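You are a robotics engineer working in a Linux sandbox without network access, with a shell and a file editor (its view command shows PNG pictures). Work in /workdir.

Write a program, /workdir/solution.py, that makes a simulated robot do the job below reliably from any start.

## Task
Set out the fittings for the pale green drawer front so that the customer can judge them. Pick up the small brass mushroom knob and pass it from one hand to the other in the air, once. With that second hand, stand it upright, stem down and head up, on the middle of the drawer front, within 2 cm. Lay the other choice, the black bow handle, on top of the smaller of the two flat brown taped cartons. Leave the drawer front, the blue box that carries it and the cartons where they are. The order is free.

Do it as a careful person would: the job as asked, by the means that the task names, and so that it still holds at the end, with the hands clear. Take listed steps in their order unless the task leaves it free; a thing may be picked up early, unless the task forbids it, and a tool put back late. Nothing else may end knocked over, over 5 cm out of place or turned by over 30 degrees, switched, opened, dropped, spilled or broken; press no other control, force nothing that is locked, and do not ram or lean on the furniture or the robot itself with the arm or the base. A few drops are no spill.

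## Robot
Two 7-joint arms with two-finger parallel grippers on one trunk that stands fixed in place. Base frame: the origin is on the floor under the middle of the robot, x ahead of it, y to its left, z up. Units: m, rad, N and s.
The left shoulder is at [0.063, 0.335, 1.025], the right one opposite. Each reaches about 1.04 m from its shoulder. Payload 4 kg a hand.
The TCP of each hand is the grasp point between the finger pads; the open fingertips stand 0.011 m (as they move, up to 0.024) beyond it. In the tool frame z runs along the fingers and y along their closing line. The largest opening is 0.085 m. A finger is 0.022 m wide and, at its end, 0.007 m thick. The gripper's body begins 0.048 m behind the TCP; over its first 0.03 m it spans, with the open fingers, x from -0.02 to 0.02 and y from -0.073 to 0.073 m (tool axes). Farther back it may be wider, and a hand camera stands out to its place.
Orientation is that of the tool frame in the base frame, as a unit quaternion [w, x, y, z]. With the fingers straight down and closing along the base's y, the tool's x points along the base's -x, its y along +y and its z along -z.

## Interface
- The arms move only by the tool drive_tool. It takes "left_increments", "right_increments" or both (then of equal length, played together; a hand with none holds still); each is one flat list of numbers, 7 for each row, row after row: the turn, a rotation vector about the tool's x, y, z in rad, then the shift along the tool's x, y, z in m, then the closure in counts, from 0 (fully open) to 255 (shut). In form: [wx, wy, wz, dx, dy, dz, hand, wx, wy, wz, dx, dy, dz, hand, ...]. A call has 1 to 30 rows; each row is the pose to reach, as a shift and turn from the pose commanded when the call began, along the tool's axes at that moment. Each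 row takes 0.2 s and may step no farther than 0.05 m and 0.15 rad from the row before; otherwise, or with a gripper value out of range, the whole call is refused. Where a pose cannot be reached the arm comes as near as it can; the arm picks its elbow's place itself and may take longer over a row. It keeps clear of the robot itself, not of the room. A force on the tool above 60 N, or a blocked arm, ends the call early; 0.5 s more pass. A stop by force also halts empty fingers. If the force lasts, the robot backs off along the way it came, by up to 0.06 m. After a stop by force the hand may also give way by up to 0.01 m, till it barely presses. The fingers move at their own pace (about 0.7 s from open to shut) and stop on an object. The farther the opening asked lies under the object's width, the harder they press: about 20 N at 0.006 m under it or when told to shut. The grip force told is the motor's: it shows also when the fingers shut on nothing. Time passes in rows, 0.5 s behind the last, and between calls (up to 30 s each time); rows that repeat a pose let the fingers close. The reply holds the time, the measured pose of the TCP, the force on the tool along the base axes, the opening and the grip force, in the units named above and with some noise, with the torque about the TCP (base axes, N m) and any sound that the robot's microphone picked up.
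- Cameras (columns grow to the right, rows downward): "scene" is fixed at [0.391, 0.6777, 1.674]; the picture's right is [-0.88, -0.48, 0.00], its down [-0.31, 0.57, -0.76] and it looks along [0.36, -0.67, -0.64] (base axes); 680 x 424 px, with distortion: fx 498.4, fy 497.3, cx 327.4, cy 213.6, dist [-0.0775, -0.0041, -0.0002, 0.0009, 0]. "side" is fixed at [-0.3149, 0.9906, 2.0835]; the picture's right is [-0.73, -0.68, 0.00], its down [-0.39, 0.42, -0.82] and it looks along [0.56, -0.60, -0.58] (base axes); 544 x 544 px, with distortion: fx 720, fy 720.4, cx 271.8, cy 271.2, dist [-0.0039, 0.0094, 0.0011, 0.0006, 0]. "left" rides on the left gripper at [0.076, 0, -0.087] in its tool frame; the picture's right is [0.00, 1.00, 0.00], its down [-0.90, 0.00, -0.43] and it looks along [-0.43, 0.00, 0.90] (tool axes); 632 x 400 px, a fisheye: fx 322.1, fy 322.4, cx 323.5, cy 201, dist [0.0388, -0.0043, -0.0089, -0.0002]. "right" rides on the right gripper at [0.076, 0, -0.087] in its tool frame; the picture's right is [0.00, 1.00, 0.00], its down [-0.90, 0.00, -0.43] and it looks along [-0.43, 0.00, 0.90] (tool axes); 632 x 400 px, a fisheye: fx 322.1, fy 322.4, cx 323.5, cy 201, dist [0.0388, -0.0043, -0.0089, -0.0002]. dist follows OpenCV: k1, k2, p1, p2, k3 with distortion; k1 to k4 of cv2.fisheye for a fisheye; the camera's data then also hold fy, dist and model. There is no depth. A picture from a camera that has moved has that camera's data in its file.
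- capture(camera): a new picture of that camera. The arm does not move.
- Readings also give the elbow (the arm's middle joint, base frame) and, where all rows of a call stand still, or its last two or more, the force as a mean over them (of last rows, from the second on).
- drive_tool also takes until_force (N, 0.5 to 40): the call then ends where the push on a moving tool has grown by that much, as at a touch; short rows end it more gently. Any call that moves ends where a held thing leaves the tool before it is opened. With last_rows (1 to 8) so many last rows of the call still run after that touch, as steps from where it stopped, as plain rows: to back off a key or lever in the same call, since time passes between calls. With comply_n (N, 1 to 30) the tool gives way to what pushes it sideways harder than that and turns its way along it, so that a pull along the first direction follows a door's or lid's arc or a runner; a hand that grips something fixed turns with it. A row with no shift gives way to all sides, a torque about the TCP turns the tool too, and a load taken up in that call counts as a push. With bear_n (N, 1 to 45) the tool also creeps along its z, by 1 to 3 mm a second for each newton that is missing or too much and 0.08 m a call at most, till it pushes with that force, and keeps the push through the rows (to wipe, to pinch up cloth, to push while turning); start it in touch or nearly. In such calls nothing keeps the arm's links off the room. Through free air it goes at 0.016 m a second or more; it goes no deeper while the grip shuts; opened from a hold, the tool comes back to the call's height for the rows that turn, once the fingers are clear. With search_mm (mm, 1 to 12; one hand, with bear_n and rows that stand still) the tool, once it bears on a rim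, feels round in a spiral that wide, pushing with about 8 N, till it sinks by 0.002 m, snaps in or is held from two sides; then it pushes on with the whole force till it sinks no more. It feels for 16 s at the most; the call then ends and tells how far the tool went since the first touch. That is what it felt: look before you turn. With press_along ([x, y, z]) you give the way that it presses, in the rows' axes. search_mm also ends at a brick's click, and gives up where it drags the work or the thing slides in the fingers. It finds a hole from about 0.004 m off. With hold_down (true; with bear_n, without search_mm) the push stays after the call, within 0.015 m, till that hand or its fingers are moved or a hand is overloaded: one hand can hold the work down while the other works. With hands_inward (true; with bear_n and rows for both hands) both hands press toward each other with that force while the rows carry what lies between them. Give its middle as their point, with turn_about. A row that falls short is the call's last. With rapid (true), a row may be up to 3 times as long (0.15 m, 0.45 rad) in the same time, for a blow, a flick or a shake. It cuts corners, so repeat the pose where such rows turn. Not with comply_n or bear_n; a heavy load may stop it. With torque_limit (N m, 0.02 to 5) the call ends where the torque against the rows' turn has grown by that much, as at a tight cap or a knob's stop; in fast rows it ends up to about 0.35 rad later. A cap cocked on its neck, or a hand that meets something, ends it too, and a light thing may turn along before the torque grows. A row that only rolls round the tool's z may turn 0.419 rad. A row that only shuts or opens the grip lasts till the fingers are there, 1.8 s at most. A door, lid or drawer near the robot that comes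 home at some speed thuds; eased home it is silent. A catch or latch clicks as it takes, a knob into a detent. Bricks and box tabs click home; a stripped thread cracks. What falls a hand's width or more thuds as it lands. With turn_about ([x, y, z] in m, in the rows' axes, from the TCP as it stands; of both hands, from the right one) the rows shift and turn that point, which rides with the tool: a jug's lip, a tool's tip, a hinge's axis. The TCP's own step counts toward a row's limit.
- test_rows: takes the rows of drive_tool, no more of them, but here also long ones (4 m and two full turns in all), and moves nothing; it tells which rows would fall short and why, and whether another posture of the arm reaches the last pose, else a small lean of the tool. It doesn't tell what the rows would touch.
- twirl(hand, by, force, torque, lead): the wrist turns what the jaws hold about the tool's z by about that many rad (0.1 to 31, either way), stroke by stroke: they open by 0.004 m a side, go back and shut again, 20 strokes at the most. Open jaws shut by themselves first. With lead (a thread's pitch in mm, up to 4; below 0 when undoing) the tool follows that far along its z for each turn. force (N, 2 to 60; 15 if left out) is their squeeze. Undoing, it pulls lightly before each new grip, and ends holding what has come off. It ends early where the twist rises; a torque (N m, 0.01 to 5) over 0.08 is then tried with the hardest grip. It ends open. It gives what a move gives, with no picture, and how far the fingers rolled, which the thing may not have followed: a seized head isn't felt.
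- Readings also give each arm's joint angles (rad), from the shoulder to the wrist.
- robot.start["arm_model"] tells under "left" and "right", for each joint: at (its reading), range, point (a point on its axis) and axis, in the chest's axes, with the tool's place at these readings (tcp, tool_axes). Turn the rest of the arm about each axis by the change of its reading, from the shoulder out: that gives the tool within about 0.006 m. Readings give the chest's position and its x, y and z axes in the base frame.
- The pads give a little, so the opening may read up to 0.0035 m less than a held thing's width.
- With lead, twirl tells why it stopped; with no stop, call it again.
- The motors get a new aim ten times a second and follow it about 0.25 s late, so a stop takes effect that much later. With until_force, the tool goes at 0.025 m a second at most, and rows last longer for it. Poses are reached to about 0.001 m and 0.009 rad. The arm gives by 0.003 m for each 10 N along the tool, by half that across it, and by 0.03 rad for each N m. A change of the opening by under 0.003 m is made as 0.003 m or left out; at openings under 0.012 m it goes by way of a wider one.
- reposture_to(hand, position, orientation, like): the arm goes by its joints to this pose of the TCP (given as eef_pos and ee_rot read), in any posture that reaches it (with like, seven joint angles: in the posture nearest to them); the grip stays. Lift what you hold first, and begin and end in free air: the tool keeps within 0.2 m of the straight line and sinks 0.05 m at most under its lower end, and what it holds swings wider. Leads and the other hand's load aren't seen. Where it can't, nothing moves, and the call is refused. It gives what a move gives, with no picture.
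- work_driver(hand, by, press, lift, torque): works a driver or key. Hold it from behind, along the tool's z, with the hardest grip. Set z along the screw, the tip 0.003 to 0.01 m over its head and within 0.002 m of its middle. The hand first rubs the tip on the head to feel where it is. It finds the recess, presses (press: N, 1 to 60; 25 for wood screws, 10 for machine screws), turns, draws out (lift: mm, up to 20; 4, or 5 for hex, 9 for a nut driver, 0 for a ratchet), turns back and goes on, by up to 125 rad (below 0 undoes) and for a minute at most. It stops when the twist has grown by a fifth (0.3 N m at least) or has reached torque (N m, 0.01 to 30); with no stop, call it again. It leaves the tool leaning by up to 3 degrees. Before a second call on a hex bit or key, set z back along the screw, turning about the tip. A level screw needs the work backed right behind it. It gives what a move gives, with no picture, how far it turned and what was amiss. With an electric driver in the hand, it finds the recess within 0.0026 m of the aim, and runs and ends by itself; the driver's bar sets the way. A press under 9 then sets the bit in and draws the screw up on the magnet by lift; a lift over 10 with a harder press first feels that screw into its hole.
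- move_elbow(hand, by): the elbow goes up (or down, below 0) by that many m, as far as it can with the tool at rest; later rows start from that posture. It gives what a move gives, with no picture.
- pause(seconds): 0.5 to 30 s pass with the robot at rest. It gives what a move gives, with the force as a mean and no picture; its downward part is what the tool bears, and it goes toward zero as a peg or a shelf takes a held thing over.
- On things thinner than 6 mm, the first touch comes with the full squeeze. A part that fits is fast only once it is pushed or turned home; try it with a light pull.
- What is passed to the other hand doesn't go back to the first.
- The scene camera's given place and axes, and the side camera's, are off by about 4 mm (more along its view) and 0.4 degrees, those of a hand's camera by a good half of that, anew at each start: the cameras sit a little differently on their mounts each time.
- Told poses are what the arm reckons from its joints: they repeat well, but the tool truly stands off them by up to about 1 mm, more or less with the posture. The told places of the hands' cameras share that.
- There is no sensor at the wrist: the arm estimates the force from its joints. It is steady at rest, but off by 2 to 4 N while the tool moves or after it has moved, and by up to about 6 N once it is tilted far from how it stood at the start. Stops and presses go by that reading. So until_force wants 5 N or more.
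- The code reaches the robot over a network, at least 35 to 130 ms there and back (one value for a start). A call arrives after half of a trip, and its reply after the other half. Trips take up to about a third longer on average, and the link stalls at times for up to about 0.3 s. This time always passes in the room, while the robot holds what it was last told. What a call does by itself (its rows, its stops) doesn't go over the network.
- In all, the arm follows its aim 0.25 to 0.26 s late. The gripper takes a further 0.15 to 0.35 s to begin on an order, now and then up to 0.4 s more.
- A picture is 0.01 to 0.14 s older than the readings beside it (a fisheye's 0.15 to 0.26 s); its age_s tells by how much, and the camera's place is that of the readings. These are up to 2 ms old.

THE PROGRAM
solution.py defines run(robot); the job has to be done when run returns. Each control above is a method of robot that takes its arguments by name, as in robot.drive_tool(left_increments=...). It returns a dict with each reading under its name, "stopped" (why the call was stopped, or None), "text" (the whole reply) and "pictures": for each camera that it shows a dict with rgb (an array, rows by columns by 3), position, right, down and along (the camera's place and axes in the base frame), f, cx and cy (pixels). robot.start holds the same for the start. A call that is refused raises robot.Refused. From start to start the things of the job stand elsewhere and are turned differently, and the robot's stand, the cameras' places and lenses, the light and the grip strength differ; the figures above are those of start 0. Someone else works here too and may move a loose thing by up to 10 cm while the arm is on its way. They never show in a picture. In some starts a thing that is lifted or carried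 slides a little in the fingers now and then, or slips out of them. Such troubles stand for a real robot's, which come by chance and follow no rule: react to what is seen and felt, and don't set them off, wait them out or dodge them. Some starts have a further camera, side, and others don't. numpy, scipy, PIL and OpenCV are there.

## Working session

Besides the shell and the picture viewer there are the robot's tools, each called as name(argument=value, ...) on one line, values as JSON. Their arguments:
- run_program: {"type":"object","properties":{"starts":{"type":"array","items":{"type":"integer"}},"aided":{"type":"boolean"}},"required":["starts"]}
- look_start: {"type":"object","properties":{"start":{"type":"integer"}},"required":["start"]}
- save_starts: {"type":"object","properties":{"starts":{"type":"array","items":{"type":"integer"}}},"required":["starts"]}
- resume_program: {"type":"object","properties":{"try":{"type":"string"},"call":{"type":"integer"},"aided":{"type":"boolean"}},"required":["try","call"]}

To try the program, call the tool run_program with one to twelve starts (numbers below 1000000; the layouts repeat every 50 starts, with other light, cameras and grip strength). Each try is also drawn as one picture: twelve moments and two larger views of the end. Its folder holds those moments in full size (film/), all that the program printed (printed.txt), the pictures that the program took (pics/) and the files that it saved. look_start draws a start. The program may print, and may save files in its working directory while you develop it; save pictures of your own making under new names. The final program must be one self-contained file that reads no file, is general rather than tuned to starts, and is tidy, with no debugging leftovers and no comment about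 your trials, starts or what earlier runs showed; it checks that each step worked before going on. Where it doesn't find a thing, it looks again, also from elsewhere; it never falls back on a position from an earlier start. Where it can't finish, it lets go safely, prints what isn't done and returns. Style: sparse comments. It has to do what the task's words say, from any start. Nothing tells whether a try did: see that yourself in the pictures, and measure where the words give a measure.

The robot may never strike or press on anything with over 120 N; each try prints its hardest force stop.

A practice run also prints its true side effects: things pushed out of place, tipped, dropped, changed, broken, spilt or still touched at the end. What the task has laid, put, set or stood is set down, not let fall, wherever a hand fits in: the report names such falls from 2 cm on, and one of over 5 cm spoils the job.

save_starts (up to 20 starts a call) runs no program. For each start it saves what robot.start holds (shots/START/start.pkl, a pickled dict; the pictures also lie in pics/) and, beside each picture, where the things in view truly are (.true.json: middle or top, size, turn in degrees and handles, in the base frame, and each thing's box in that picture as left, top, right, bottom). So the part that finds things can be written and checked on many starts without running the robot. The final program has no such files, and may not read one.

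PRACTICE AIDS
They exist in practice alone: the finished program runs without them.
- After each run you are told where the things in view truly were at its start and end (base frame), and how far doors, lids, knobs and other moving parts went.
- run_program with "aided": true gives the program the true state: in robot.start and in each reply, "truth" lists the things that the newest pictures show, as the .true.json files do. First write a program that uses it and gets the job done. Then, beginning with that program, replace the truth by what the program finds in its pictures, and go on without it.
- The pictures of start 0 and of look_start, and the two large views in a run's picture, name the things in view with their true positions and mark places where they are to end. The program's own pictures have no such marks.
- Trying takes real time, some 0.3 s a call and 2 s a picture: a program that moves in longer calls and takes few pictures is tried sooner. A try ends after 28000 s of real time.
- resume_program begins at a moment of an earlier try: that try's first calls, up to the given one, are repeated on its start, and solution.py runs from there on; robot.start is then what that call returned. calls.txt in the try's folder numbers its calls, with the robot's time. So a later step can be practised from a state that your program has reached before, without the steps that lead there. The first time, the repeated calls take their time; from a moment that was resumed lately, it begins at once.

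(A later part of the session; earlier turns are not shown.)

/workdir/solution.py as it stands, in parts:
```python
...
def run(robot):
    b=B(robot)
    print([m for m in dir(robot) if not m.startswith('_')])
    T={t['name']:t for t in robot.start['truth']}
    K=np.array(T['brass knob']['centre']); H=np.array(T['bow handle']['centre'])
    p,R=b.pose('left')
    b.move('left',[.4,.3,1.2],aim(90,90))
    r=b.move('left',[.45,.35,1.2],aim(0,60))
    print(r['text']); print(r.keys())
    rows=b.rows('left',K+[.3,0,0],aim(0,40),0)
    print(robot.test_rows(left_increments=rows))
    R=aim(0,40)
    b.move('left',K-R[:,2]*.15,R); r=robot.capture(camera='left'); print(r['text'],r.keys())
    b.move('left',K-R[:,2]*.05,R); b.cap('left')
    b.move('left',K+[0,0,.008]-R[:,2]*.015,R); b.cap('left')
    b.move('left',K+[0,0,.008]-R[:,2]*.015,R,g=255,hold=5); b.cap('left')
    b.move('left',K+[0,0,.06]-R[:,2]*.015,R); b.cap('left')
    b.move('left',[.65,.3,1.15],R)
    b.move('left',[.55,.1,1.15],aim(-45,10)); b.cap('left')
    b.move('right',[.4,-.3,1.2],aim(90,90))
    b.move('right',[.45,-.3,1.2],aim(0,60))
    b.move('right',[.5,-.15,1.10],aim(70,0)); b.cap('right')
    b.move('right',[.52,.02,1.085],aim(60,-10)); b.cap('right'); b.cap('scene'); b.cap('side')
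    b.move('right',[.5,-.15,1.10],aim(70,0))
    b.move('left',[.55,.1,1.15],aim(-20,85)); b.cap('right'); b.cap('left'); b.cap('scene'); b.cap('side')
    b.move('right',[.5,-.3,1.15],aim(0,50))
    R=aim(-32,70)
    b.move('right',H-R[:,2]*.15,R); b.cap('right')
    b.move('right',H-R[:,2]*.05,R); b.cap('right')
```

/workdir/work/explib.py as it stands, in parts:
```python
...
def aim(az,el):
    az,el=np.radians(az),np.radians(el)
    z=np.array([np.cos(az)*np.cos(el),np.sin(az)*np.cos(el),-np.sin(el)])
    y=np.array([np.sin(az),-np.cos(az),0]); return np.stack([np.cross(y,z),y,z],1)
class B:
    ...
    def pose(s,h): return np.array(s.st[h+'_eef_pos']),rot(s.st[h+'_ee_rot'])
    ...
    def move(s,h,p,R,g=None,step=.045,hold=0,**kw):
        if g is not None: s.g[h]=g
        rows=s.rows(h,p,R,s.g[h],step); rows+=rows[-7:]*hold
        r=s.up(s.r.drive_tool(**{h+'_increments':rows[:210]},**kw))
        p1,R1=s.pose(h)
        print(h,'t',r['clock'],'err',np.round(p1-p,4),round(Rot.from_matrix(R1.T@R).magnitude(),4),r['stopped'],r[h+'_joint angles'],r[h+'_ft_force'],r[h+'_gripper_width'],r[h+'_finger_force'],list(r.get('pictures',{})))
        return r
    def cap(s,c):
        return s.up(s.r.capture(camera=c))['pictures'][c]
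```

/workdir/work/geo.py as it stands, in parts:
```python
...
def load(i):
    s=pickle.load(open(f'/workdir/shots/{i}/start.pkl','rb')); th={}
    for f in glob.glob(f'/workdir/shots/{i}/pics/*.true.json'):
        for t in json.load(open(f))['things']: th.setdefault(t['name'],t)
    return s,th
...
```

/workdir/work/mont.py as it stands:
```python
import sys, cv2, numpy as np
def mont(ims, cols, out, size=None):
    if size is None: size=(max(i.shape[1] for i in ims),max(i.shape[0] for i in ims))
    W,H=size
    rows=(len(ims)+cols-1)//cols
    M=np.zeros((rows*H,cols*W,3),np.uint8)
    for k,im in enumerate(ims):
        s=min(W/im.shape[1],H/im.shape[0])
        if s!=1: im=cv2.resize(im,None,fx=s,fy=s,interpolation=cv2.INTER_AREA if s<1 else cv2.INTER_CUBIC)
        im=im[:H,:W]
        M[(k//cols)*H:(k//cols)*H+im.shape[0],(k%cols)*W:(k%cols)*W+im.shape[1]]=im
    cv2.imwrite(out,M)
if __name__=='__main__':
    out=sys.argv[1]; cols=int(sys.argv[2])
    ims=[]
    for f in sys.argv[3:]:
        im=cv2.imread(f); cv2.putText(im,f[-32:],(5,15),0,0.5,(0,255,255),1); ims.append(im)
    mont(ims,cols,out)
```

run_program(starts=[3], aided=true)

```text
start 3: the program ran to its end; ended at 34 s after 35 calls; force stops 0; side effects: none; picture: runs/004_start3/film.png
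truly, at the start (base frame, m): brass knob middle [0.892, 0.28, 0.988], turned 12.0 degrees; drawer front middle [0.82, 0.13, 1.058], turned 0.0 degrees; bow handle middle [0.765, -0.482, 0.876], turned 148.0 degrees; runner kit carton middle [0.858, 0.147, 0.947], turned -90.0 degrees
truly, at the end (base frame, m): brass knob middle [0.892, 0.28, 0.988], turned 12.0 degrees; drawer front middle [0.82, 0.13, 1.058], turned 0.0 degrees; bow handle middle [0.765, -0.482, 0.876], turned 148.0 degrees; runner kit carton middle [0.858, 0.147, 0.947], turned -90.0 degrees
truly, parts that move: oven temperature dial turns from 0 (shut) to 270 (open) degrees: 0 at the start, 0 to 0 on the way, 0 at the end; lunch box lid turns from 0 (shut) to 105 (open) degrees: -0 at the start, -0 to -0 on the way, -0 at the end
e': [0.15, 0.032, 0.012], 'yaw': 148.0, 'tilt': 0, 'foot_top_z': [0.87, 0.882]}, {'name': 'runner kit carton', 'centre': [0.858, 0.147, 0.947], 'size': [0.58, 0.262, 0.055], 'yaw': -90.0, 'tilt': 0, 'foot_top_z': [0.92, 0.975]}], 'pictures': {}}
left t 6.7 err [-0.3982 -0.0294  0.1086] 2.2124 None [-0.656, 0.684, -2.026, 1.323, 0.703, 2.046, 3.065] [-1.4, 0.5, 0.2] 0.0853 0.1 []
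taken dict_keys(['stopped', 'text', 'taken', 'truth', 'pictures'])
left t 7.5 err [-0.4725 -0.0295  0.1706] 2.2007 None [-0.648, 0.696, -2.039, 1.332, 0.723, 2.049, 3.058] [-1.5, 0.4, 0.1] 0.0853 0.0 []
left t 8.3 err [-0.497  -0.0294  0.1832] 2.192 None [-0.642, 0.702, -2.035, 1.333, 0.728, 2.047, 3.067] [-1.5, 0.0, 0.0] 0.0853 0.0 []
left t 9.8 err [-0.4955 -0.03    0.1816] 2.1809 None [-0.634, 0.71, -2.047, 1.342, 0.745, 2.051, 3.06] [-1.2, 0.1, -0.4] 0.0 23.2 []
left t 10.6 err [-0.4935 -0.0302  0.1274] 2.1702 None [-0.632, 0.714, -2.047, 1.351, 0.756, 2.046, 3.067] [-1.2, -0.3, -0.7] 0.0 23.6 []
left t 11.4 err [-0.2628 -0.0515  0.034 ] 2.1693 None [-0.628, 0.714, -2.044, 1.353, 0.756, 2.042, 3.065] [-1.2, 0.0, -0.9] 0.0 23.0 []
left t 12.2 err [-0.1615  0.1484  0.0328] 2.8783 None [-0.618, 0.726, -2.065, 1.365, 0.78, 2.049, 3.061] [-0.6, -0.1, -1.1] 0.0 22.7 []
right t 15.2 err [ 0.0008 -0.0004  0.0007] 0.0073 None [0.3, 0.077, 0.246, 1.285, -0.021, 1.78, 1.506] [0.3, -0.2, 0.3] 0.0853 0.0 []
right t 18.3 err [-0.0005  0.0004 -0.0004] 0.0045 None [0.194, -0.183, 0.056, 1.662, 0.082, 1.145, -0.145] [-0.9, 0.5, 0.8] 0.0853 0.0 []
right t 21.4 err [-0.0008  0.     -0.0013] 0.0029 None [1.965, -1.428, 1.468, 2.185, -0.185, 0.208, 1.581] [-1.2, 1.9, 2.6] 0.0853 0.1 []
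right t 22.9 err [ 0.0008 -0.0006 -0.0001] 0.0088 None [2.566, -1.74, 1.435, 2.314, 0.031, -0.661, 1.705] [-1.7, 0.6, 2.4] 0.0853 0.0 []
right t 25.3 err [-0.0006  0.0009  0.    ] 0.0094 None [1.967, -1.428, 1.47, 2.194, -0.229, 0.192, 1.627] [-1.3, 1.1, 2.1] 0.0853 0.0 []
left t 26.0 err [-0.1611  0.1465  0.0319] 2.3972 None [-0.613, 0.728, -2.063, 1.367, 0.782, 2.047, 3.065] [-1.1, 0.2, 0.2] 0.0 23.2 []
right t 30.2 err [ 0.0001 -0.0006  0.0004] 0.0075 None [-0.019, -0.157, -0.106, 1.892, 0.058, 0.714, -0.115] [-1.8, -0.5, -0.2] 0.0853 0.1 []
right t 32.3 err [ 0.     -0.0011  0.0001] 0.0055 None [-0.101, 0.679, 0.049, 1.033, 0.122, 1.114, -0.466] [0.5, -0.5, -0.6] 0.0853 0.0 []
right t 33.6 err [-0.0003 -0.0001  0.0007] 0.0054 None [-0.12, 0.819, 0.054, 1.066, 0.12, 0.937, -0.459] [-0.2, -0.5, -0.8] 0.0853 0.0 []
```

```bash
cd /workdir; ls runs/004_start3 runs/004_start3/pics | head -40; cut -c1-700 runs/004_start3/printed.txt | head -26; head -5 runs/004_start3/calls.txt | cut -c1-200; sed -i "s/b.move('left',\[.4,.3,1.2\],aim(90,90))/b.move('left',[.4,.3,1.2],aim(-90,90))/; s/print(r\['text'\]); print(r.keys())//; s/print(robot.test_rows(left_increments=rows))/print({k:v for k,v in robot.test_rows(left_increments=rows).items() if k!='truth'})/" solution.py
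```

```text
runs/004_start3:
calls.txt
film
film.png
pics
printed.txt
solution.py

runs/004_start3/pics:
000_left.json
000_left.png
000_right.json
000_right.png
000_scene.json
000_scene.png
000_side.json
000_side.png
006_left.json
006_left.png
008_left.json
008_left.png
010_left.json
010_left.png
012_left.json
012_left.png
015_left.json
015_left.png
018_left.json
018_left.png
023_right.json
023_right.png
025_right.json
025_right.png
026_scene.json
026_scene.png
027_side.json
027_side.png
030_right.json
030_right.png
031_left.json
['Refused', 'start']
left t 5.2 err [-0.0226 -0.0487 -0.0048] 0.5442 None [-0.66, 0.684, -2.028, 1.314, 0.696, 2.051, 3.061] [-1.3, 0.9, 0.3] 0.0853 0.0 []
left t 5.9 err [-0.0723 -0.099  -0.0058] 2.1574 None [-0.66, 0.682, -2.023, 1.318, 0.695, 2.049, 3.06] [-1.1, 0.9, 0.2] 0.0853 0.2 []
clock: 5.9
left_eef_pos: [0.3777, 0.251, 1.1942]
left_ee_rot: [0.001, 0.489, 0.872, 0.0]
left_ft_force: [-1.1, 0.9, 0.2]
left_wrist_torque: [-0.26, -0.27, 0.06]
left_gripper_width: 0.0853
left_finger_force: 0.2
left_joint angles: [-0.66, 0.682, -2.023, 1.318, 0.695, 2.049, 3.06]
left_elbow: [0.2568, 0.501, 1.355]
left hand out of reach, approached as far as the arm can: row 1 (row 1: joint 6, 7 at its end (1 is at the shoulder); short by 0.008 m and 0.122 rad)
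right_eef_pos: [0.3429, -0.1541, 1.1889]
right_ee_rot: [0.0, 0.0, 1.0, 0.0]
right_ft_force: [0.4, 0.0, 0.3]
right_wrist_torque: [0.05, 0.16, -0.01]
right_gripper_width: 0.0853
right_finger_force: 0.0
right_joint angles: [0.546, 0.056, -0.005, 1.344, 0.0, 1.742, 2.59]
right_elbow: [0.083, -0.322, 1.445]
left joints allow a turn about the tool's z of: [0.0, -6.283]
chest position: [-0.0001, 0.0001, 1.0247]
chest axes: [[1.0, 0.0, 0.0], [0.0, 1.0, 0.0], [0.0, 0.0, 1.0]]
dict_keys(['stopped', 'text', 'clock', 'left_eef_pos', 'left_ee_rot', 'left_ft_force', 'left_wrist_torque', 'left_gripper_width', 'left_finger_force', 'left_joint angles', 'left_elbow', 'left hand out of reach, approached as far as the arm can', 'right_eef_pos', 'right_ee_rot', 'right_ft_force', 'right_wrist_torque', 'right_gripper_width', 'right_finger_force', 'right_joint angles', 'right_elbow', "left joints allow a turn about the tool's z of", 'chest position', 'chest axes', 'truth', 'pictures'])
{'stopped': None, 'text': 'left hand would fall short: row 1, 2, 3, 4, 5, 6, 7, 8, 9, 10, 11, 12, 13, 14, 15, 16, 17, 18, 19 (row 1: joint 6, 7 at its end (1 is at the shoulder); short by 0.042 m and 0.105 rad; no clear posture reaches the last pose from here)', 'left hand would fall short': 'row 1, 2, 3, 4, 5, 6, 7, 8, 9, 10, 11, 12, 13, 14, 15, 16, 17, 18, 19 (row 1: joint 6, 7 at its end (1 is at the shoulder); short by 0.042 m and 0.105 rad; no clear posture reaches the last pose from here)', 'truth': [{'name': 'brass knob', 'centre': [0.892, 0.28, 0.988], 'size': [0.031, 0.031, 0.026], 'yaw': 12.0, 'tilt': 0, 'foot_top_z': [0.975, 1.001]}, {'name': 'drawer front', 'centre': [0.82, 0.13,
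1 5.2 s drive_tool
2 5.9 s drive_tool
3 6.0 s test_rows
4 6.7 s drive_tool
5 6.8 s capture
```

run_program(starts=[3], aided=true)

```text
start 3: the program ran to its end; ended at 44 s after 35 calls; force stops 1, the hardest at 64 N; side effects: none; picture: runs/005_start3/film.png
truly, at the start (base frame, m): brass knob middle [0.892, 0.28, 0.988], turned 12.0 degrees; drawer front middle [0.82, 0.13, 1.058], turned 0.0 degrees; bow handle middle [0.765, -0.482, 0.876], turned 148.0 degrees; runner kit carton middle [0.858, 0.147, 0.947], turned -90.0 degrees
truly, at the end (base frame, m): brass knob middle [0.892, 0.28, 0.988], turned 12.0 degrees; drawer front middle [0.839, 0.144, 1.058], turned -12.0 degrees; bow handle middle [0.765, -0.482, 0.876], turned 148.0 degrees; runner kit carton middle [0.858, 0.147, 0.947], turned -90.0 degrees; lunch box lid middle [0.878, 0.146, 1.042], turned to -0.0 degrees (shut 0.0, open 105.0); lunch box middle [0.881, 0.145, 0.996], turned -105.0 degrees; flat pack carton middle [0.818, 0.183, 0.895], turned -89.0 degrees
truly, parts that move: lunch box lid turns from 0 (shut) to 105 (open) degrees: -0 at the start, -0 to -0 on the way, -0 at the end; oven temperature dial turns from 0 (shut) to 270 (open) degrees: 0 at the start, 0 to 0 on the way, 0 at the end
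004 -0.0011 -0.0008] 0.0089 None [0.178, 0.471, 0.119, 1.477, 0.056, 0.333, -0.136] [-2.2, -0.9, -0.2] 0.0853 0.1 []
taken dict_keys(['stopped', 'text', 'taken', 'truth', 'pictures'])
left t 9.3 err [ 0.     -0.0025  0.0343] 0.061 None [0.091, 0.661, 0.033, 1.286, 0.017, 0.278, -0.094] [-13.6, 0.0, 26.3] 0.0868 2.2 []
left t 10.8 err [ 0.0014 -0.0028  0.043 ] 0.0936 stopped in row 2 (left hand): the force on the tool passed its limit at 64 N (the readings are from after the stop); the commanded pose is now the measured one [0.033, 0.728, -0.038, 1.189, 0.0, 0.295, -0.047] [-2.0, 1.2, -1.7] 0.0853 0.0 []
left t 13.1 err [ 0.002  -0.0125  0.04  ] 0.0295 stopped in row 6 (left hand): the arm was blocked (hand on something outside); the commanded pose is now the measured one [0.138, 0.742, 0.084, 1.141, 0.026, 0.367, -0.124] [-2.3, 0.0, 0.3] 0.0 23.1 []
left t 14.0 err [-0.0003  0.0005 -0.0018] 0.0097 None [0.129, 0.731, 0.091, 1.114, 0.033, 0.424, -0.113] [-1.4, -0.9, -0.6] 0.0 23.5 []
left t 16.0 err [-0.0001  0.0003  0.0017] 0.0064 None [0.176, 0.126, 0.115, 1.742, 0.086, 0.407, -0.133] [-3.0, -1.0, -0.5] 0.0 23.1 []
left t 20.0 err [-0.0006  0.0005 -0.0012] 0.004 None [-0.916, 1.004, -1.794, 2.239, -0.611, -0.541, 1.503] [-1.0, 3.1, -1.2] 0.0 22.7 []
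right t 23.0 err [-0.0001 -0.001  -0.0004] 0.0032 None [0.298, 0.075, 0.246, 1.29, -0.021, 1.778, 1.513] [-0.3, 0.5, -0.6] 0.0853 0.1 []
right t 26.1 err [-0.0001  0.0008 -0.0001] 0.003 None [0.194, -0.183, 0.051, 1.66, 0.091, 1.145, -0.157] [-0.9, -1.0, 0.4] 0.0853 0.1 []
right t 29.2 err [-0.0003 -0.0001  0.    ] 0.0013 None [1.965, -1.426, 1.464, 2.185, -0.171, 0.206, 1.559] [-1.7, 1.3, 1.8] 0.0853 0.1 []
right t 30.7 err [-0.0001  0.     -0.0004] 0.0036 None [2.571, -1.747, 1.44, 2.318, 0.052, -0.674, 1.695] [-2.6, 0.2, 2.3] 0.0853 0.0 []
right t 32.5 err [ 0.     -0.0002  0.0009] 0.0013 None [1.965, -1.412, 1.473, 2.183, -0.25, 0.211, 1.635] [-1.3, 2.4, 0.9] 0.0853 0.0 []
left t 36.2 err [0.0007 0.0011 0.    ] 0.0059 None [0.291, 0.539, -0.342, 0.827, 0.201, 1.714, -0.197] [-1.8, 0.4, 0.0] 0.0 23.3 []
right t 39.6 err [0.0008 0.     0.    ] 0.0045 None [-0.012, -0.155, -0.105, 1.894, 0.07, 0.71, -0.133] [-0.9, 0.6, 0.7] 0.0853 0.0 []
right t 42.4 err [-0.0007 -0.0002  0.0032] 0.0067 None [-0.096, 0.672, 0.052, 1.038, 0.126, 1.11, -0.464] [-0.5, 0.2, -0.1] 0.0853 0.0 []
right t 43.6 err [ 0.0007 -0.0006  0.0009] 0.005 None [-0.119, 0.819, 0.059, 1.068, 0.119, 0.934, -0.463] [-0.8, -1.3, 0.7] 0.0853 0.6 []
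```

```bash
cd /workdir; ls runs/005_start3/pics/*.png | xargs -n1 basename | tr '\n' ' '; head -5 runs/005_start3/printed.txt | cut -c1-500; cd runs/005_start3/pics; python3 ../../../work/mont.py ../../../work/m1.png 3 006_left.png 008_left.png 023_right.png 025_right.png 030_right.png 026_scene.png 032_scene.png 036_right.png 038_right.png
```

```text
000_left.png 000_right.png 000_scene.png 000_side.png 006_left.png 008_left.png 010_left.png 013_left.png 015_left.png 019_left.png 024_right.png 026_right.png 027_scene.png 028_side.png 032_right.png 033_left.png 034_scene.png 035_side.png 039_right.png 041_right.png ['Refused', 'start']
left t 3.0 err [ 0.      0.0002 -0.0004] 0.004 None [0.272, 0.077, 0.213, 1.288, -0.016, 1.78, 1.506] [-2.4, -0.5, -0.2] 0.0853 0.0 []
left t 5.9 err [ 0.0001 -0.0003  0.0008] 0.0051 None [0.089, -0.192, 0.136, 1.665, -0.002, 1.14, 0.051] [-1.8, -0.7, 0.4] 0.0853 0.2 []
{'stopped': None, 'text': 'left hand would fall short: row 13, 14, 15, 16, 17, 18 (row 13: joint 4 at its end (1 is at the shoulder); short by 0.019 m and 0.0 rad; no clear posture reaches the last pose from here)', 'left hand would fall short': 'row 13, 14, 15, 16, 17, 18 (row 13: joint 4 at its end (1 is at the shoulder); short by 0.019 m and 0.0 rad; no clear posture reaches the last pose from here)', 'pictures': {}}
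left t 8.1 err [-0.0004 -0.0011 -0.0008] 0.0089 None [0.178, 0.471, 0.119, 1.477, 0.056, 0.333, -0.136] [-2.2, -0.9, -0.2] 0.0853 0.1 [][ WARN:0@0.036] global loadsave.cpp:275 findDecoder imread_('023_right.png'): can't open/read file: check file path/integrity
[ WARN:0@0.037] global loadsave.cpp:275 findDecoder imread_('025_right.png'): can't open/read file: check file path/integrity
[ WARN:0@0.037] global loadsave.cpp:275 findDecoder imread_('030_right.png'): can't open/read file: check file path/integrity
[ WARN:0@0.037] global loadsave.cpp:275 findDecoder imread_('026_scene.png'): can't open/read file: check file path/integrity
[ WARN:0@0.037] global loadsave.cpp:275 findDecoder imread_('032_scene.png'): can't open/read file: check file path/integrity
[ WARN:0@0.037] global loadsave.cpp:275 findDecoder imread_('036_right.png'): can't open/read file: check file path/integrity
[ WARN:0@0.037] global loadsave.cpp:275 findDecoder imread_('038_right.png'): can't open/read file: check file path/integrity
Traceback (most recent call last):
  File "/workdir/runs/005_start3/pics/../../../work/mont.py", line 18, in <module>
    mont(ims,cols,out)
    ~~~~^^^^^^^^^^^^^^
  File "/workdir/runs/005_start3/pics/../../../work/mont.py", line 3, in mont
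    if size is None: size=(max(i.shape[1] for i in ims),max(i.shape[0] for i in ims))
                           ~~~^^^^^^^^^^^^^^^^^^^^^^^^^
  File "/workdir/runs/005_start3/pics/../../../work/mont.py", line 3, in <genexpr>
    if size is None: size=(max(i.shape[1] for i in ims),max(i.shape[0] for i in ims))
                               ^^^^^^^
AttributeError: 'NoneType' object has no attribute 'shape'
```

View /workdir/work/m1.png

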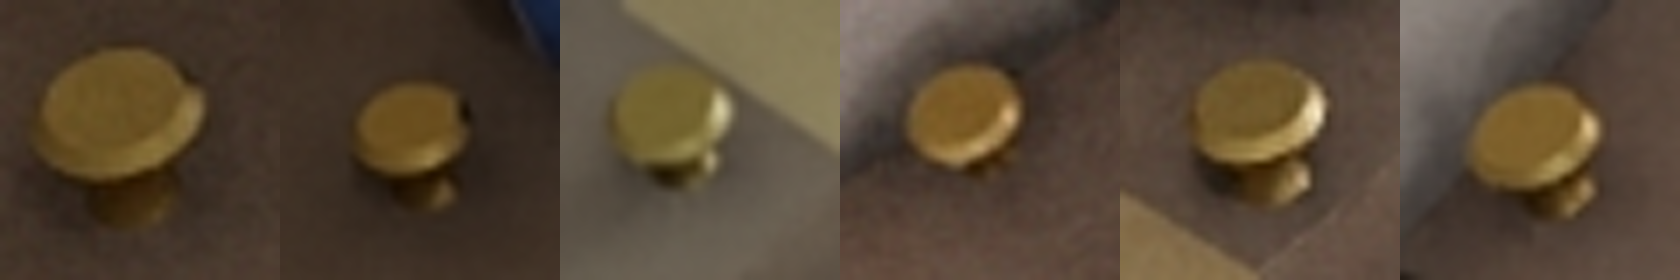

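```bash
cd /workdir/runs/005_start3/pics; python3 ../../../work/mont.py ../../../work/m1.png 3 006_left.png 008_left.png 024_right.png 026_right.png 032_right.png 027_scene.png 034_scene.png 039_right.png 041_right.png
```

```text
(no output)
```

View /workdir/work/m1.png

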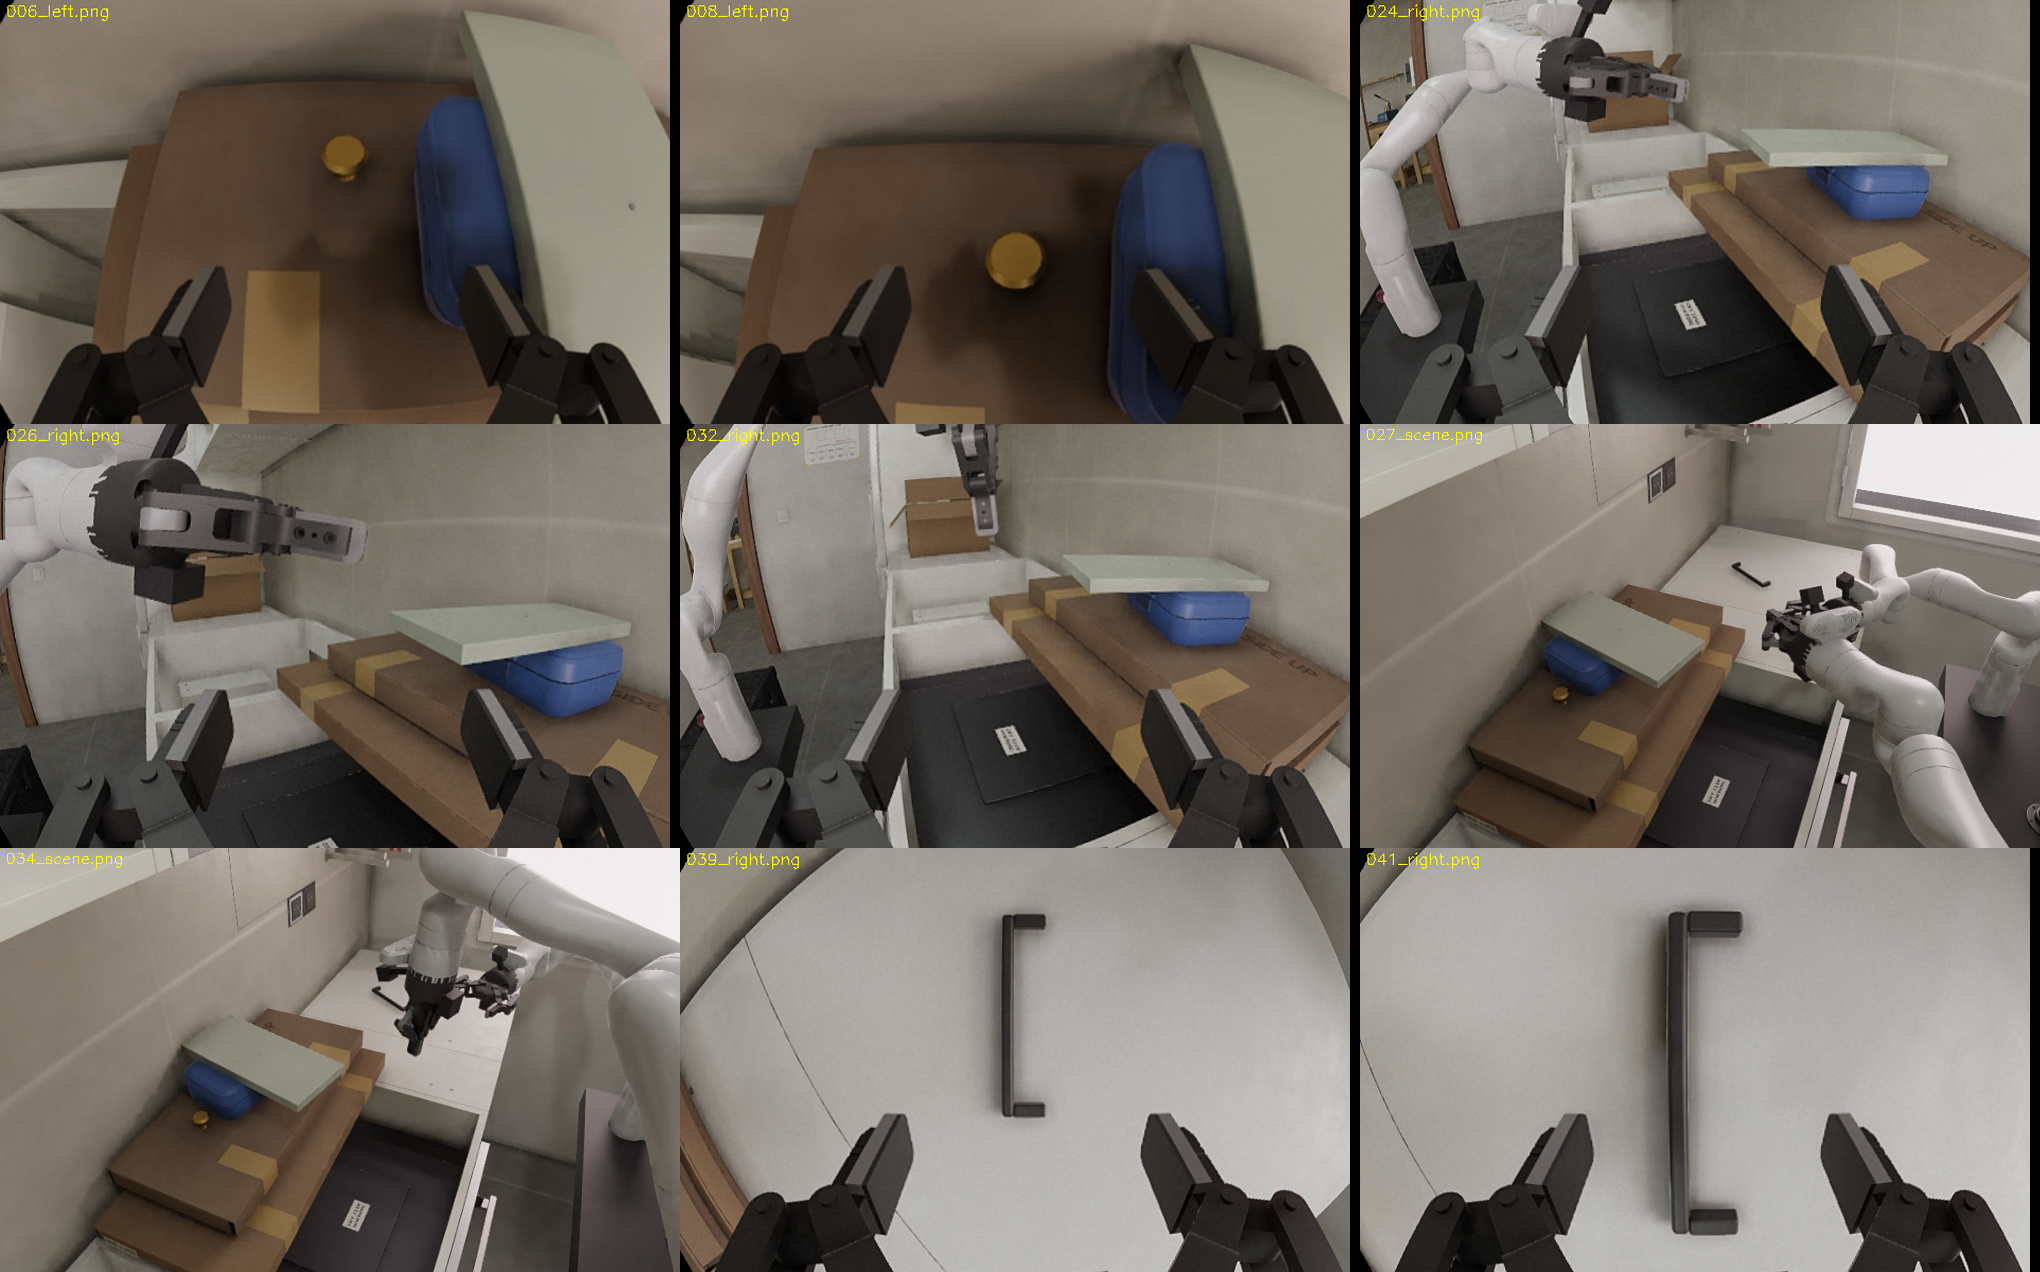

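```bash
cd /workdir; cat work/explib.py > solution.py; cat >> solution.py <<'E'
import pickle
def run(robot):
    b=B(robot); log=[]
    def shot(c):
        pic=b.cap(c); log.append((c,pic,b.pose('left'),b.pose('right'),b.st['left_gripper_width'],b.st['right_gripper_width'],b.st.get('truth')))
        pickle.dump(log,open('log.pkl','wb'))
    T={t['name']:t for t in robot.start['truth']}
    K=np.array(T['brass knob']['centre'])
    b.move('left',[.4,.45,1.2],aim(-90,90))
    b.move('left',[.5,.5,1.2],aim(0,60))
    R=aim(0,45)
    G=K+[0,0,.008]
    b.move('left',G-R[:,2]*.12,R,g=90); shot('left')
    b.move('left',G-R[:,2]*.05,R); shot('left')
    b.move('left',G-R[:,2]*.015,R); shot('left')
    b.move('left',G-R[:,2]*.015,R,g=255,hold=5); shot('left')
    b.move('left',G+[0,0,.05]-R[:,2]*.015,R); shot('left')
    b.move('left',[.62,.4,1.15],R)
    b.move('left',[.58,.1,1.15],aim(-20,45)); shot('left')
    b.move('right',[.4,-.3,1.2],aim(90,90))
    b.move('right',[.45,-.3,1.2],aim(0,60))
    b.move('right',[.5,-.15,1.10],aim(70,0))
    def look(tgt,az,el,dist):
        R=aim(az,el); al=R@np.array([-.43,0,.9]); c=np.array(tgt)-al*dist
        b.move('right',c-R@np.array([.076,0,-.087]),R)
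    p,R=b.pose('left')
    look(p+R[:,2]*.015,70,-25,.16); shot('right')
    look(p-R[:,2]*.1,70,-25,.27); shot('right')
    b.move('left',[.58,.1,1.15],aim(-20,20))
    p,R=b.pose('left')
    look(p-R[:,2]*.1,70,-25,.27); shot('right')
    ro=lambda a:Rot.from_rotvec([0,0,a]).as_matrix()
    b.move('left',p,R@ro(np.pi/2)); shot('right')
    b.move('left',p,R)
    b.move('left',p,R@ro(-np.pi/2)); shot('right')
    b.move('left',p,R)
    b.move('right',[.5,-.2,1.15],aim(30,30))
    b.move('left',[.62,.4,1.15],aim(0,45))
    R=aim(0,45)
    b.move('left',G+[0,0,.03]-R[:,2]*.015,R)
    b.move('left',G+[0,0,-.003]-R[:,2]*.015,R,until_force=6)
    b.move('left',*b.pose('left'),g=90,hold=3); shot('left')
    b.move('left',G-R[:,2]*.12,R); shot('left')
    b.move('left',[.62,.4,1.15],R)
    b.move('left',[.58,.1,1.15],aim(-20,20),g=0)
    p,R=b.pose('left')
    look(p-R[:,2]*.1,70,-25,.27); shot('right')
    b.move('left',p,R@ro(np.pi/2)); shot('right')
    for g in (50,100,130,160,200,230):
        b.move('left',*b.pose('left'),g=g,hold=2)
E
```

```text
(no output)
```

run_program(starts=[12], aided=true)

```text
start 12: the program ran to its end; ended at 63 s after 51 calls; force stops 0; side effects: none; picture: runs/006_start12/film.png
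truly, at the start (base frame, m): brass knob middle [0.875, 0.509, 0.988], turned -160.0 degrees; drawer front middle [0.77, 0.28, 1.058], turned 0.0 degrees; bow handle middle [0.817, -0.353, 0.876], turned 95.0 degrees; runner kit carton middle [0.808, 0.297, 0.947], turned -90.0 degrees
truly, at the end (base frame, m): brass knob middle [0.875, 0.509, 0.988], turned -160.0 degrees; drawer front middle [0.77, 0.28, 1.058], turned 0.0 degrees; bow handle middle [0.817, -0.353, 0.876], turned 95.0 degrees; runner kit carton middle [0.808, 0.297, 0.947], turned -90.0 degrees
truly, parts that move: lunch box lid turns from 0 (shut) to 105 (open) degrees: -0 at the start, -0 to -0 on the way, -0 at the end; oven temperature dial turns from 0 (shut) to 270 (open) degrees: 0 at the start, 0 to 0 on the way, 0 at the end
, 1.7, -0.7] 0.0 29.3 []
left t 33.2 err [ 0.     -0.0004 -0.0009] 0.002 None [0.501, 0.661, 2.077, 1.361, -0.691, 2.044, -3.067] [-1.7, 1.7, -0.3] 0.0 28.8 []
left t 34.0 err [-0.0001 -0.0003 -0.0009] 1.5608 None [0.499, 0.663, 2.079, 1.361, -0.691, 2.046, -3.075] [-1.9, 0.9, -0.6] 0.0 28.9 []
left t 34.8 err [-0.0004 -0.0001  0.0001] 0.0026 None [0.499, 0.66, 2.075, 1.358, -0.689, 2.046, -3.068] [-2.1, 0.2, -1.1] 0.0 29.2 []
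right t 38.6 err [ 0.     -0.0002 -0.0002] 0.0067 None [1.595, -0.632, 0.948, 2.213, -1.902, -0.445, 2.288] [-1.0, -1.1, 0.6] 0.0853 0.1 []
left t 39.3 err [-0.2438  0.0873  0.0338] 1.9762 None [0.501, 0.658, 2.077, 1.365, -0.695, 2.044, -3.068] [-1.2, 2.0, -0.1] 0.0 29.1 []
left t 40.0 err [-0.487  -0.0214  0.1463] 1.977 None [0.492, 0.668, 2.084, 1.365, -0.705, 2.051, -3.058] [-1.7, 1.1, 0.1] 0.0 29.1 []
left t 40.8 err [-0.4856 -0.0207  0.1772] 1.9651 None [0.489, 0.67, 2.084, 1.374, -0.714, 2.047, -3.063] [-2.7, 1.5, 0.7] 0.0 28.4 []
left t 42.8 err [0. 0. 0.] 0.0 None [0.489, 0.67, 2.084, 1.374, -0.714, 2.047, -3.063] [-2.7, 1.6, 0.7] 0.0551 0.1 []
left t 43.6 err [-0.4108 -0.0203  0.0995] 1.9562 None [0.487, 0.672, 2.084, 1.374, -0.717, 2.047, -3.07] [-1.2, 0.9, -0.4] 0.0551 0.0 []
left t 44.4 err [-0.2399  0.088   0.0289] 1.9581 None [0.482, 0.684, 2.094, 1.377, -0.726, 2.053, -3.061] [-0.6, -0.8, 1.1] 0.0551 0.0 []
left t 45.6 err [-0.2     0.3882  0.0282] 1.8378 None [0.483, 0.682, 2.094, 1.386, -0.73, 2.049, -3.058] [-1.9, 1.2, 2.1] 0.0853 0.1 []
right t 50.6 err [ 0.0376 -0.1104 -0.0209] 0.244 None [1.916, 0.63, 1.182, 2.189, -3.063, 1.227, 2.44] [-1.8, -2.7, 0.7] 0.0853 0.2 []
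left t 53.7 err [ 0.0002 -0.0005  0.    ] 0.0032 None [0.712, 0.304, 1.686, 1.391, -0.37, 1.754, -1.943] [-2.2, 1.3, -1.0] 0.0853 0.0 []
left t 55.3 err [-0.0002  0.0003  0.0003] 0.0102 None [0.71, 0.305, 1.688, 1.391, -0.372, 1.754, -1.95] [-1.2, 0.4, -0.2] 0.0693 0.2 []
left t 56.8 err [0. 0. 0.] 0.0 None [0.71, 0.304, 1.688, 1.391, -0.372, 1.754, -1.95] [-1.2, 0.2, -0.3] 0.0519 0.1 []
left t 58.4 err [0. 0. 0.] 0.0 None [0.71, 0.304, 1.688, 1.391, -0.372, 1.754, -1.95] [-1.2, 0.1, -0.3] 0.042 0.2 []
left t 59.9 err [0. 0. 0.] 0.0 None [0.71, 0.304, 1.688, 1.391, -0.372, 1.754, -1.95] [-1.2, 0.2, -0.3] 0.0319 0.1 []
left t 61.5 err [0. 0. 0.] 0.0 None [0.71, 0.304, 1.688, 1.391, -0.372, 1.756, -1.95] [-1.2, 0.1, -0.4] 0.018 0.0 []
left t 63.0 err [0. 0. 0.] 0.0 None [0.71, 0.304, 1.688, 1.391, -0.372, 1.754, -1.95] [-1.3, 0.0, -0.2] 0.0084 0.0 []
```

```bash
cd /workdir; python3 - <<'E'
import sys; sys.path.insert(0,'work')
from geo import *
np.set_printoptions(linewidth=200,suppress=True,precision=2)
for i in list(range(0,14))+[23,24,29,33,42]:
    s,th=load(i)
    print(i,np.array(s['left_joint angles']),np.array(s['left_ee_rot']),np.array(s['right_joint angles']),np.array(s['right_ee_rot']))
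print(sorted(set(tuple(np.round(load(i)[0][h+'_ee_rot'],1)+0.) for i in range(50) for h in ('left','right'))))
E
```

```text
0 [ 0.56  0.05  0.02  1.35 -0.    1.74  2.6 ] [-0.  0.  1.  0.] [ 0.49  0.04 -0.04  1.36  0.    1.74  2.61] [0. 0. 1. 0.]
1 [-0.63  0.1   0.35  1.22 -0.04  1.82 -2.17] [0. 0. 1. 0.] [ 0.64  0.18 -0.02  1.2   0.    1.76  2.49] [0. 0. 1. 0.]
2 [ 0.47  0.01 -0.04  1.32  0.    1.81  2.63] [-0.  0.  1.  0.] [ 0.68  0.23 -0.02  1.13  0.    1.78  2.44] [0. 0. 1. 0.]
3 [ 0.51  0.04 -0.03  1.36  0.    1.74  2.61] [0. 0. 1. 0.] [ 0.55  0.06 -0.01  1.34  0.    1.74  2.59] [0. 0. 1. 0.]
4 [-0.67  0.11  0.13  1.18 -0.01  1.85 -2.34] [-0.  0.  1.  0.] [ 0.58  0.16 -0.05  1.11  0.01  1.87  2.52] [0. 0. 1. 0.]
5 [ 0.51  0.09 -0.06  1.23  0.01  1.82  2.57] [0. 0. 1. 0.] [ 0.46  0.06 -0.09  1.26  0.01  1.82  2.59] [0. 0. 1. 0.]
6 [ 0.    0.1   0.7   1.32 -0.07  1.75 -2.46] [0. 0. 1. 0.] [0.53 0.   0.02 1.4  0.   1.74 2.63] [0. 0. 1. 0.]
7 [-0.7   0.11  0.24  1.18 -0.03  1.85 -2.21] [-0.  0.  1.  0.] [ 0.6   0.13 -0.01  1.26  0.    1.75  2.52] [0. 0. 1. 0.]
8 [-0.07  0.1   0.77  1.32 -0.07  1.75 -2.32] [0. 0. 1. 0.] [ 0.58  0.09 -0.01  1.3   0.    1.75  2.56] [0. 0. 1. 0.]
9 [-0.46  0.09  0.38  1.31 -0.03  1.75 -2.31] [0. 0. 1. 0.] [ 0.53  0.11 -0.07  1.19  0.01  1.84  2.55] [-0.  0.  1. -0.]
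10 [ 0.51  0.04 -0.03  1.36  0.    1.74  2.61] [0. 0. 1. 0.] [ 0.56  0.07 -0.    1.32  0.    1.74  2.57] [0. 0. 1. 0.]
11 [ 0.17  0.02 -0.02  1.38  0.    1.74  2.96] [0. 0. 1. 0.] [ 0.63  0.18 -0.04  1.2   0.01  1.76  2.48] [ 0.  0.  1. -0.]
12 [-0.66  0.08  0.34  1.32 -0.03  1.75 -2.15] [0. 0. 1. 0.] [ 0.63  0.2  -0.05  1.18  0.01  1.77  2.46] [ 0.  0.  1. -0.]
13 [-0.34  0.09  0.45  1.31 -0.04  1.75 -2.36] [0. 0. 1. 0.] [ 0.59 -0.    0.1   1.29  0.    1.86  2.65] [0. 0. 1. 0.]
23 [-0.5   0.09  0.56  1.31 -0.05  1.75 -2.1 ] [0. 0. 1. 0.] [ 0.68  0.28 -0.06  0.96  0.02  1.89  2.41] [ 0. -0.  1.  0.]
24 [ 0.61  0.13 -0.01  1.26  0.    1.75  2.53] [0. 0. 1. 0.] [-0.91  0.33 -1.59  1.33  0.34  1.8   2.54] [0. 0. 1. 0.]
29 [0.91 0.51 0.01 0.71 0.   1.92 2.24] [0. 0. 1. 0.] [-0.52 -0.05 -0.14  1.45 -0.01  1.74 -2.77] [0. 0. 1. 0.]
33 [ 0.16  0.03 -0.04  1.37  0.    1.74  2.94] [0. 0. 1. 0.] [ 0.64  0.17 -0.01  1.22  0.    1.76  2.5 ] [0. 0. 1. 0.]
42 [ 0.19  0.03 -0.02  1.37  0.    1.74  2.94] [0. 0. 1. 0.] [ 0.62  0.26 -0.11  1.    0.03  1.89  2.42] [0. 0. 1. 0.]
[(np.float64(0.0), np.float64(0.0), np.float64(1.0), np.float64(0.0))]
```

```bash
cd /workdir; cat > work/explib.py <<'E'
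import numpy as np, pickle
from scipy.spatial.transform import Rotation as Rot
def rot(q): return Rot.from_quat([q[1],q[2],q[3],q[0]]).as_matrix()
def quat(R):
    q=Rot.from_matrix(R).as_quat(); return [float(q[3]),float(q[0]),float(q[1]),float(q[2])]
def aim(az,el):
    az,el=np.radians(az),np.radians(el)
    z=np.array([np.cos(az)*np.cos(el),np.sin(az)*np.cos(el),-np.sin(el)])
    y=np.array([np.sin(az),-np.cos(az),0]); return np.stack([np.cross(y,z),y,z],1)
def spin(axis,a):
    x,y,z=axis; K=np.array([[0,-z,y],[z,0,-x],[-y,x,0]]); return np.eye(3)+np.sin(a)*K+(1-np.cos(a))*K@K
class Chain:
    def __init__(s,start,h):
        m=start['arm_model'][h]; C=np.array(start['chest axes']).T; c=np.array(start['chest position'])
        s.at=np.array(m['at']); s.lo,s.hi=np.array(m['range']).T
        s.pt=np.array(m['point'])@C.T+c; s.ax=np.array(m['axis'])@C.T; s.ax/=np.linalg.norm(s.ax,axis=1)[:,None]
        s.tcp=C@m['tcp']+c; s.R=C@np.array(m['tool_axes']).T
    def fk(s,q):
        R=np.eye(3); t=np.zeros(3); P=[];A=[]
        for i in range(7):
            P.append(R@s.pt[i]+t); A.append(R@s.ax[i])
            S=spin(s.ax[i],q[i]-s.at[i]); t=t+R@(s.pt[i]-S@s.pt[i]); R=R@S
        return R@s.tcp+t,R@s.R,np.array(P),np.array(A)
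    def ik(s,p,R,q0,pull=None,n=60):
        q=np.array(q0,float)
        for it in range(n):
            p1,R1,P,A=s.fk(q)
            e=np.r_[p-p1,.3*Rot.from_matrix(R@R1.T).as_rotvec()]
            J=np.vstack([np.cross(A,p1-P).T,.3*A.T]); Ji=J.T@np.linalg.inv(J@J.T+1e-4*np.eye(6))
            dq=Ji@e
            if pull is not None and it<n-15:
                g=.3*(pull-q)*[0,0,1,0,1,0,0]; dq+=g-Ji@(J@g)
            q=np.clip(q+dq/max(1,abs(dq).max()/.3),s.lo+.02,s.hi-.02)
        return q,np.linalg.norm(e)
class B:
    def __init__(s,robot):
        s.r=robot; s.st=dict(robot.start); s.g={'left':0,'right':0}; s.ch={h:Chain(robot.start,h) for h in s.g}; s.log=[]
    def pose(s,h): return np.array(s.st[h+'_eef_pos']),rot(s.st[h+'_ee_rot'])
    def up(s,r):
        s.st.update({k:v for k,v in r.items()}); return r
    def rows(s,h,p,R,g,step=.045,ang=.14):
        p0,R0=s.pose(h); d=R0.T@(np.array(p)-p0); w=Rot.from_matrix(R0.T@R).as_rotvec()
        n=int(max(1,np.ceil(np.linalg.norm(d)/step),np.ceil(np.linalg.norm(w)/ang)))
        return [float(x) for k in range(1,n+1) for x in [*(w*k/n),*(d*k/n),g]]
    def rep(s,h,r,p,R):
        p1,R1=s.pose(h)
        print(h,'t',r['clock'],'err',np.round(p1-p,4),round(Rot.from_matrix(R1.T@R).magnitude(),4),r['stopped'],r[h+'_joint angles'],r[h+'_ft_force'],r[h+'_gripper_width'],r[h+'_finger_force'])
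    def move(s,h,p,R,g=None,step=.045,hold=0,**kw):
        if g is not None: s.g[h]=g
        rows=s.rows(h,p,R,s.g[h],step); rows+=rows[-7:]*hold
        r=s.up(s.r.drive_tool(**{h+'_increments':rows[:210]},**kw)); s.rep(h,r,p,R); return r
    def jump(s,h,p,R):
        seed=np.array([0,.4,0,1.4,0,.8,0]); q,e=s.ch[h].ik(np.array(p),R,seed,seed*0)
        print('ik',q.round(2),round(e,4))
        try: r=s.up(s.r.reposture_to(hand=h,position=[float(x) for x in p],orientation=quat(R),like=[float(x) for x in q])); s.rep(h,r,p,R)
        except s.r.Refused as ex: print('refused',ex)
    def cap(s,c):
        pic=s.up(s.r.capture(camera=c))['pictures'][c]
        s.log.append((c,pic,s.pose('left'),s.pose('right'),s.st['left_gripper_width'],s.st['right_gripper_width'],s.st.get('truth')))
        pickle.dump(s.log,open('log.pkl','wb')); return pic
E
cat work/explib.py > solution.py; cat >> solution.py <<'E'
def run(robot):
    b=B(robot); shot=b.cap
    T={t['name']:t for t in robot.start['truth']}
    K=np.array(T['brass knob']['centre'])
    b.jump('left',[.5,.5,1.2],aim(0,60))
    R=aim(0,45)
    G=K+[0,0,.008]
    b.move('left',G-R[:,2]*.12,R,g=90); shot('left')
    b.move('left',G-R[:,2]*.05,R); shot('left')
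    b.move('left',G-R[:,2]*.015,R); shot('left')
    b.move('left',G-R[:,2]*.015,R,g=255,hold=5); shot('left')
    b.move('left',G+[0,0,.05]-R[:,2]*.015,R); shot('left')
    b.move('left',[.62,.4,1.15],R)
    b.move('left',[.58,.1,1.15],aim(-20,45)); shot('left')
    b.jump('right',[.45,-.3,1.2],aim(0,60))
    b.move('right',[.5,-.15,1.10],aim(70,0))
    def look(tgt,az,el,dist):
        R=aim(az,el); al=R@np.array([-.43,0,.9]); c=np.array(tgt)-al*dist
        b.move('right',c-R@np.array([.076,0,-.087]),R)
    p,R=b.pose('left')
    look(p+R[:,2]*.015,70,-25,.17); shot('right')
    look(p-R[:,2]*.1,70,-25,.27); shot('right')
    b.move('left',[.58,.1,1.15],aim(-20,20))
    p,R=b.pose('left')
    look(p-R[:,2]*.1,70,-25,.27); shot('right')
    ro=lambda a:Rot.from_rotvec([0,0,a]).as_matrix()
    b.move('left',p,R@ro(np.pi/2)); shot('right')
    b.move('left',p,R)
    b.move('left',p,R@ro(-np.pi/2)); shot('right')
    b.move('left',p,R)
    b.move('right',[.5,-.2,1.15],aim(30,30))
    b.jump('left',[.62,.4,1.15],aim(0,45))
    R=aim(0,45)
    b.move('left',G+[0,0,.03]-R[:,2]*.015,R)
    b.move('left',G+[0,0,-.003]-R[:,2]*.015,R,until_force=6)
    b.move('left',*b.pose('left'),g=90,hold=3); shot('left')
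    b.move('left',G-R[:,2]*.12,R); shot('left')
    b.move('left',[.62,.4,1.15],R)
    b.move('left',[.58,.1,1.15],aim(-20,20),g=0)
    p,R=b.pose('left')
    look(p-R[:,2]*.1,70,-25,.27); shot('right')
    b.move('left',p,R@ro(np.pi/2)); shot('right')
E
```

```text
(no output)
```

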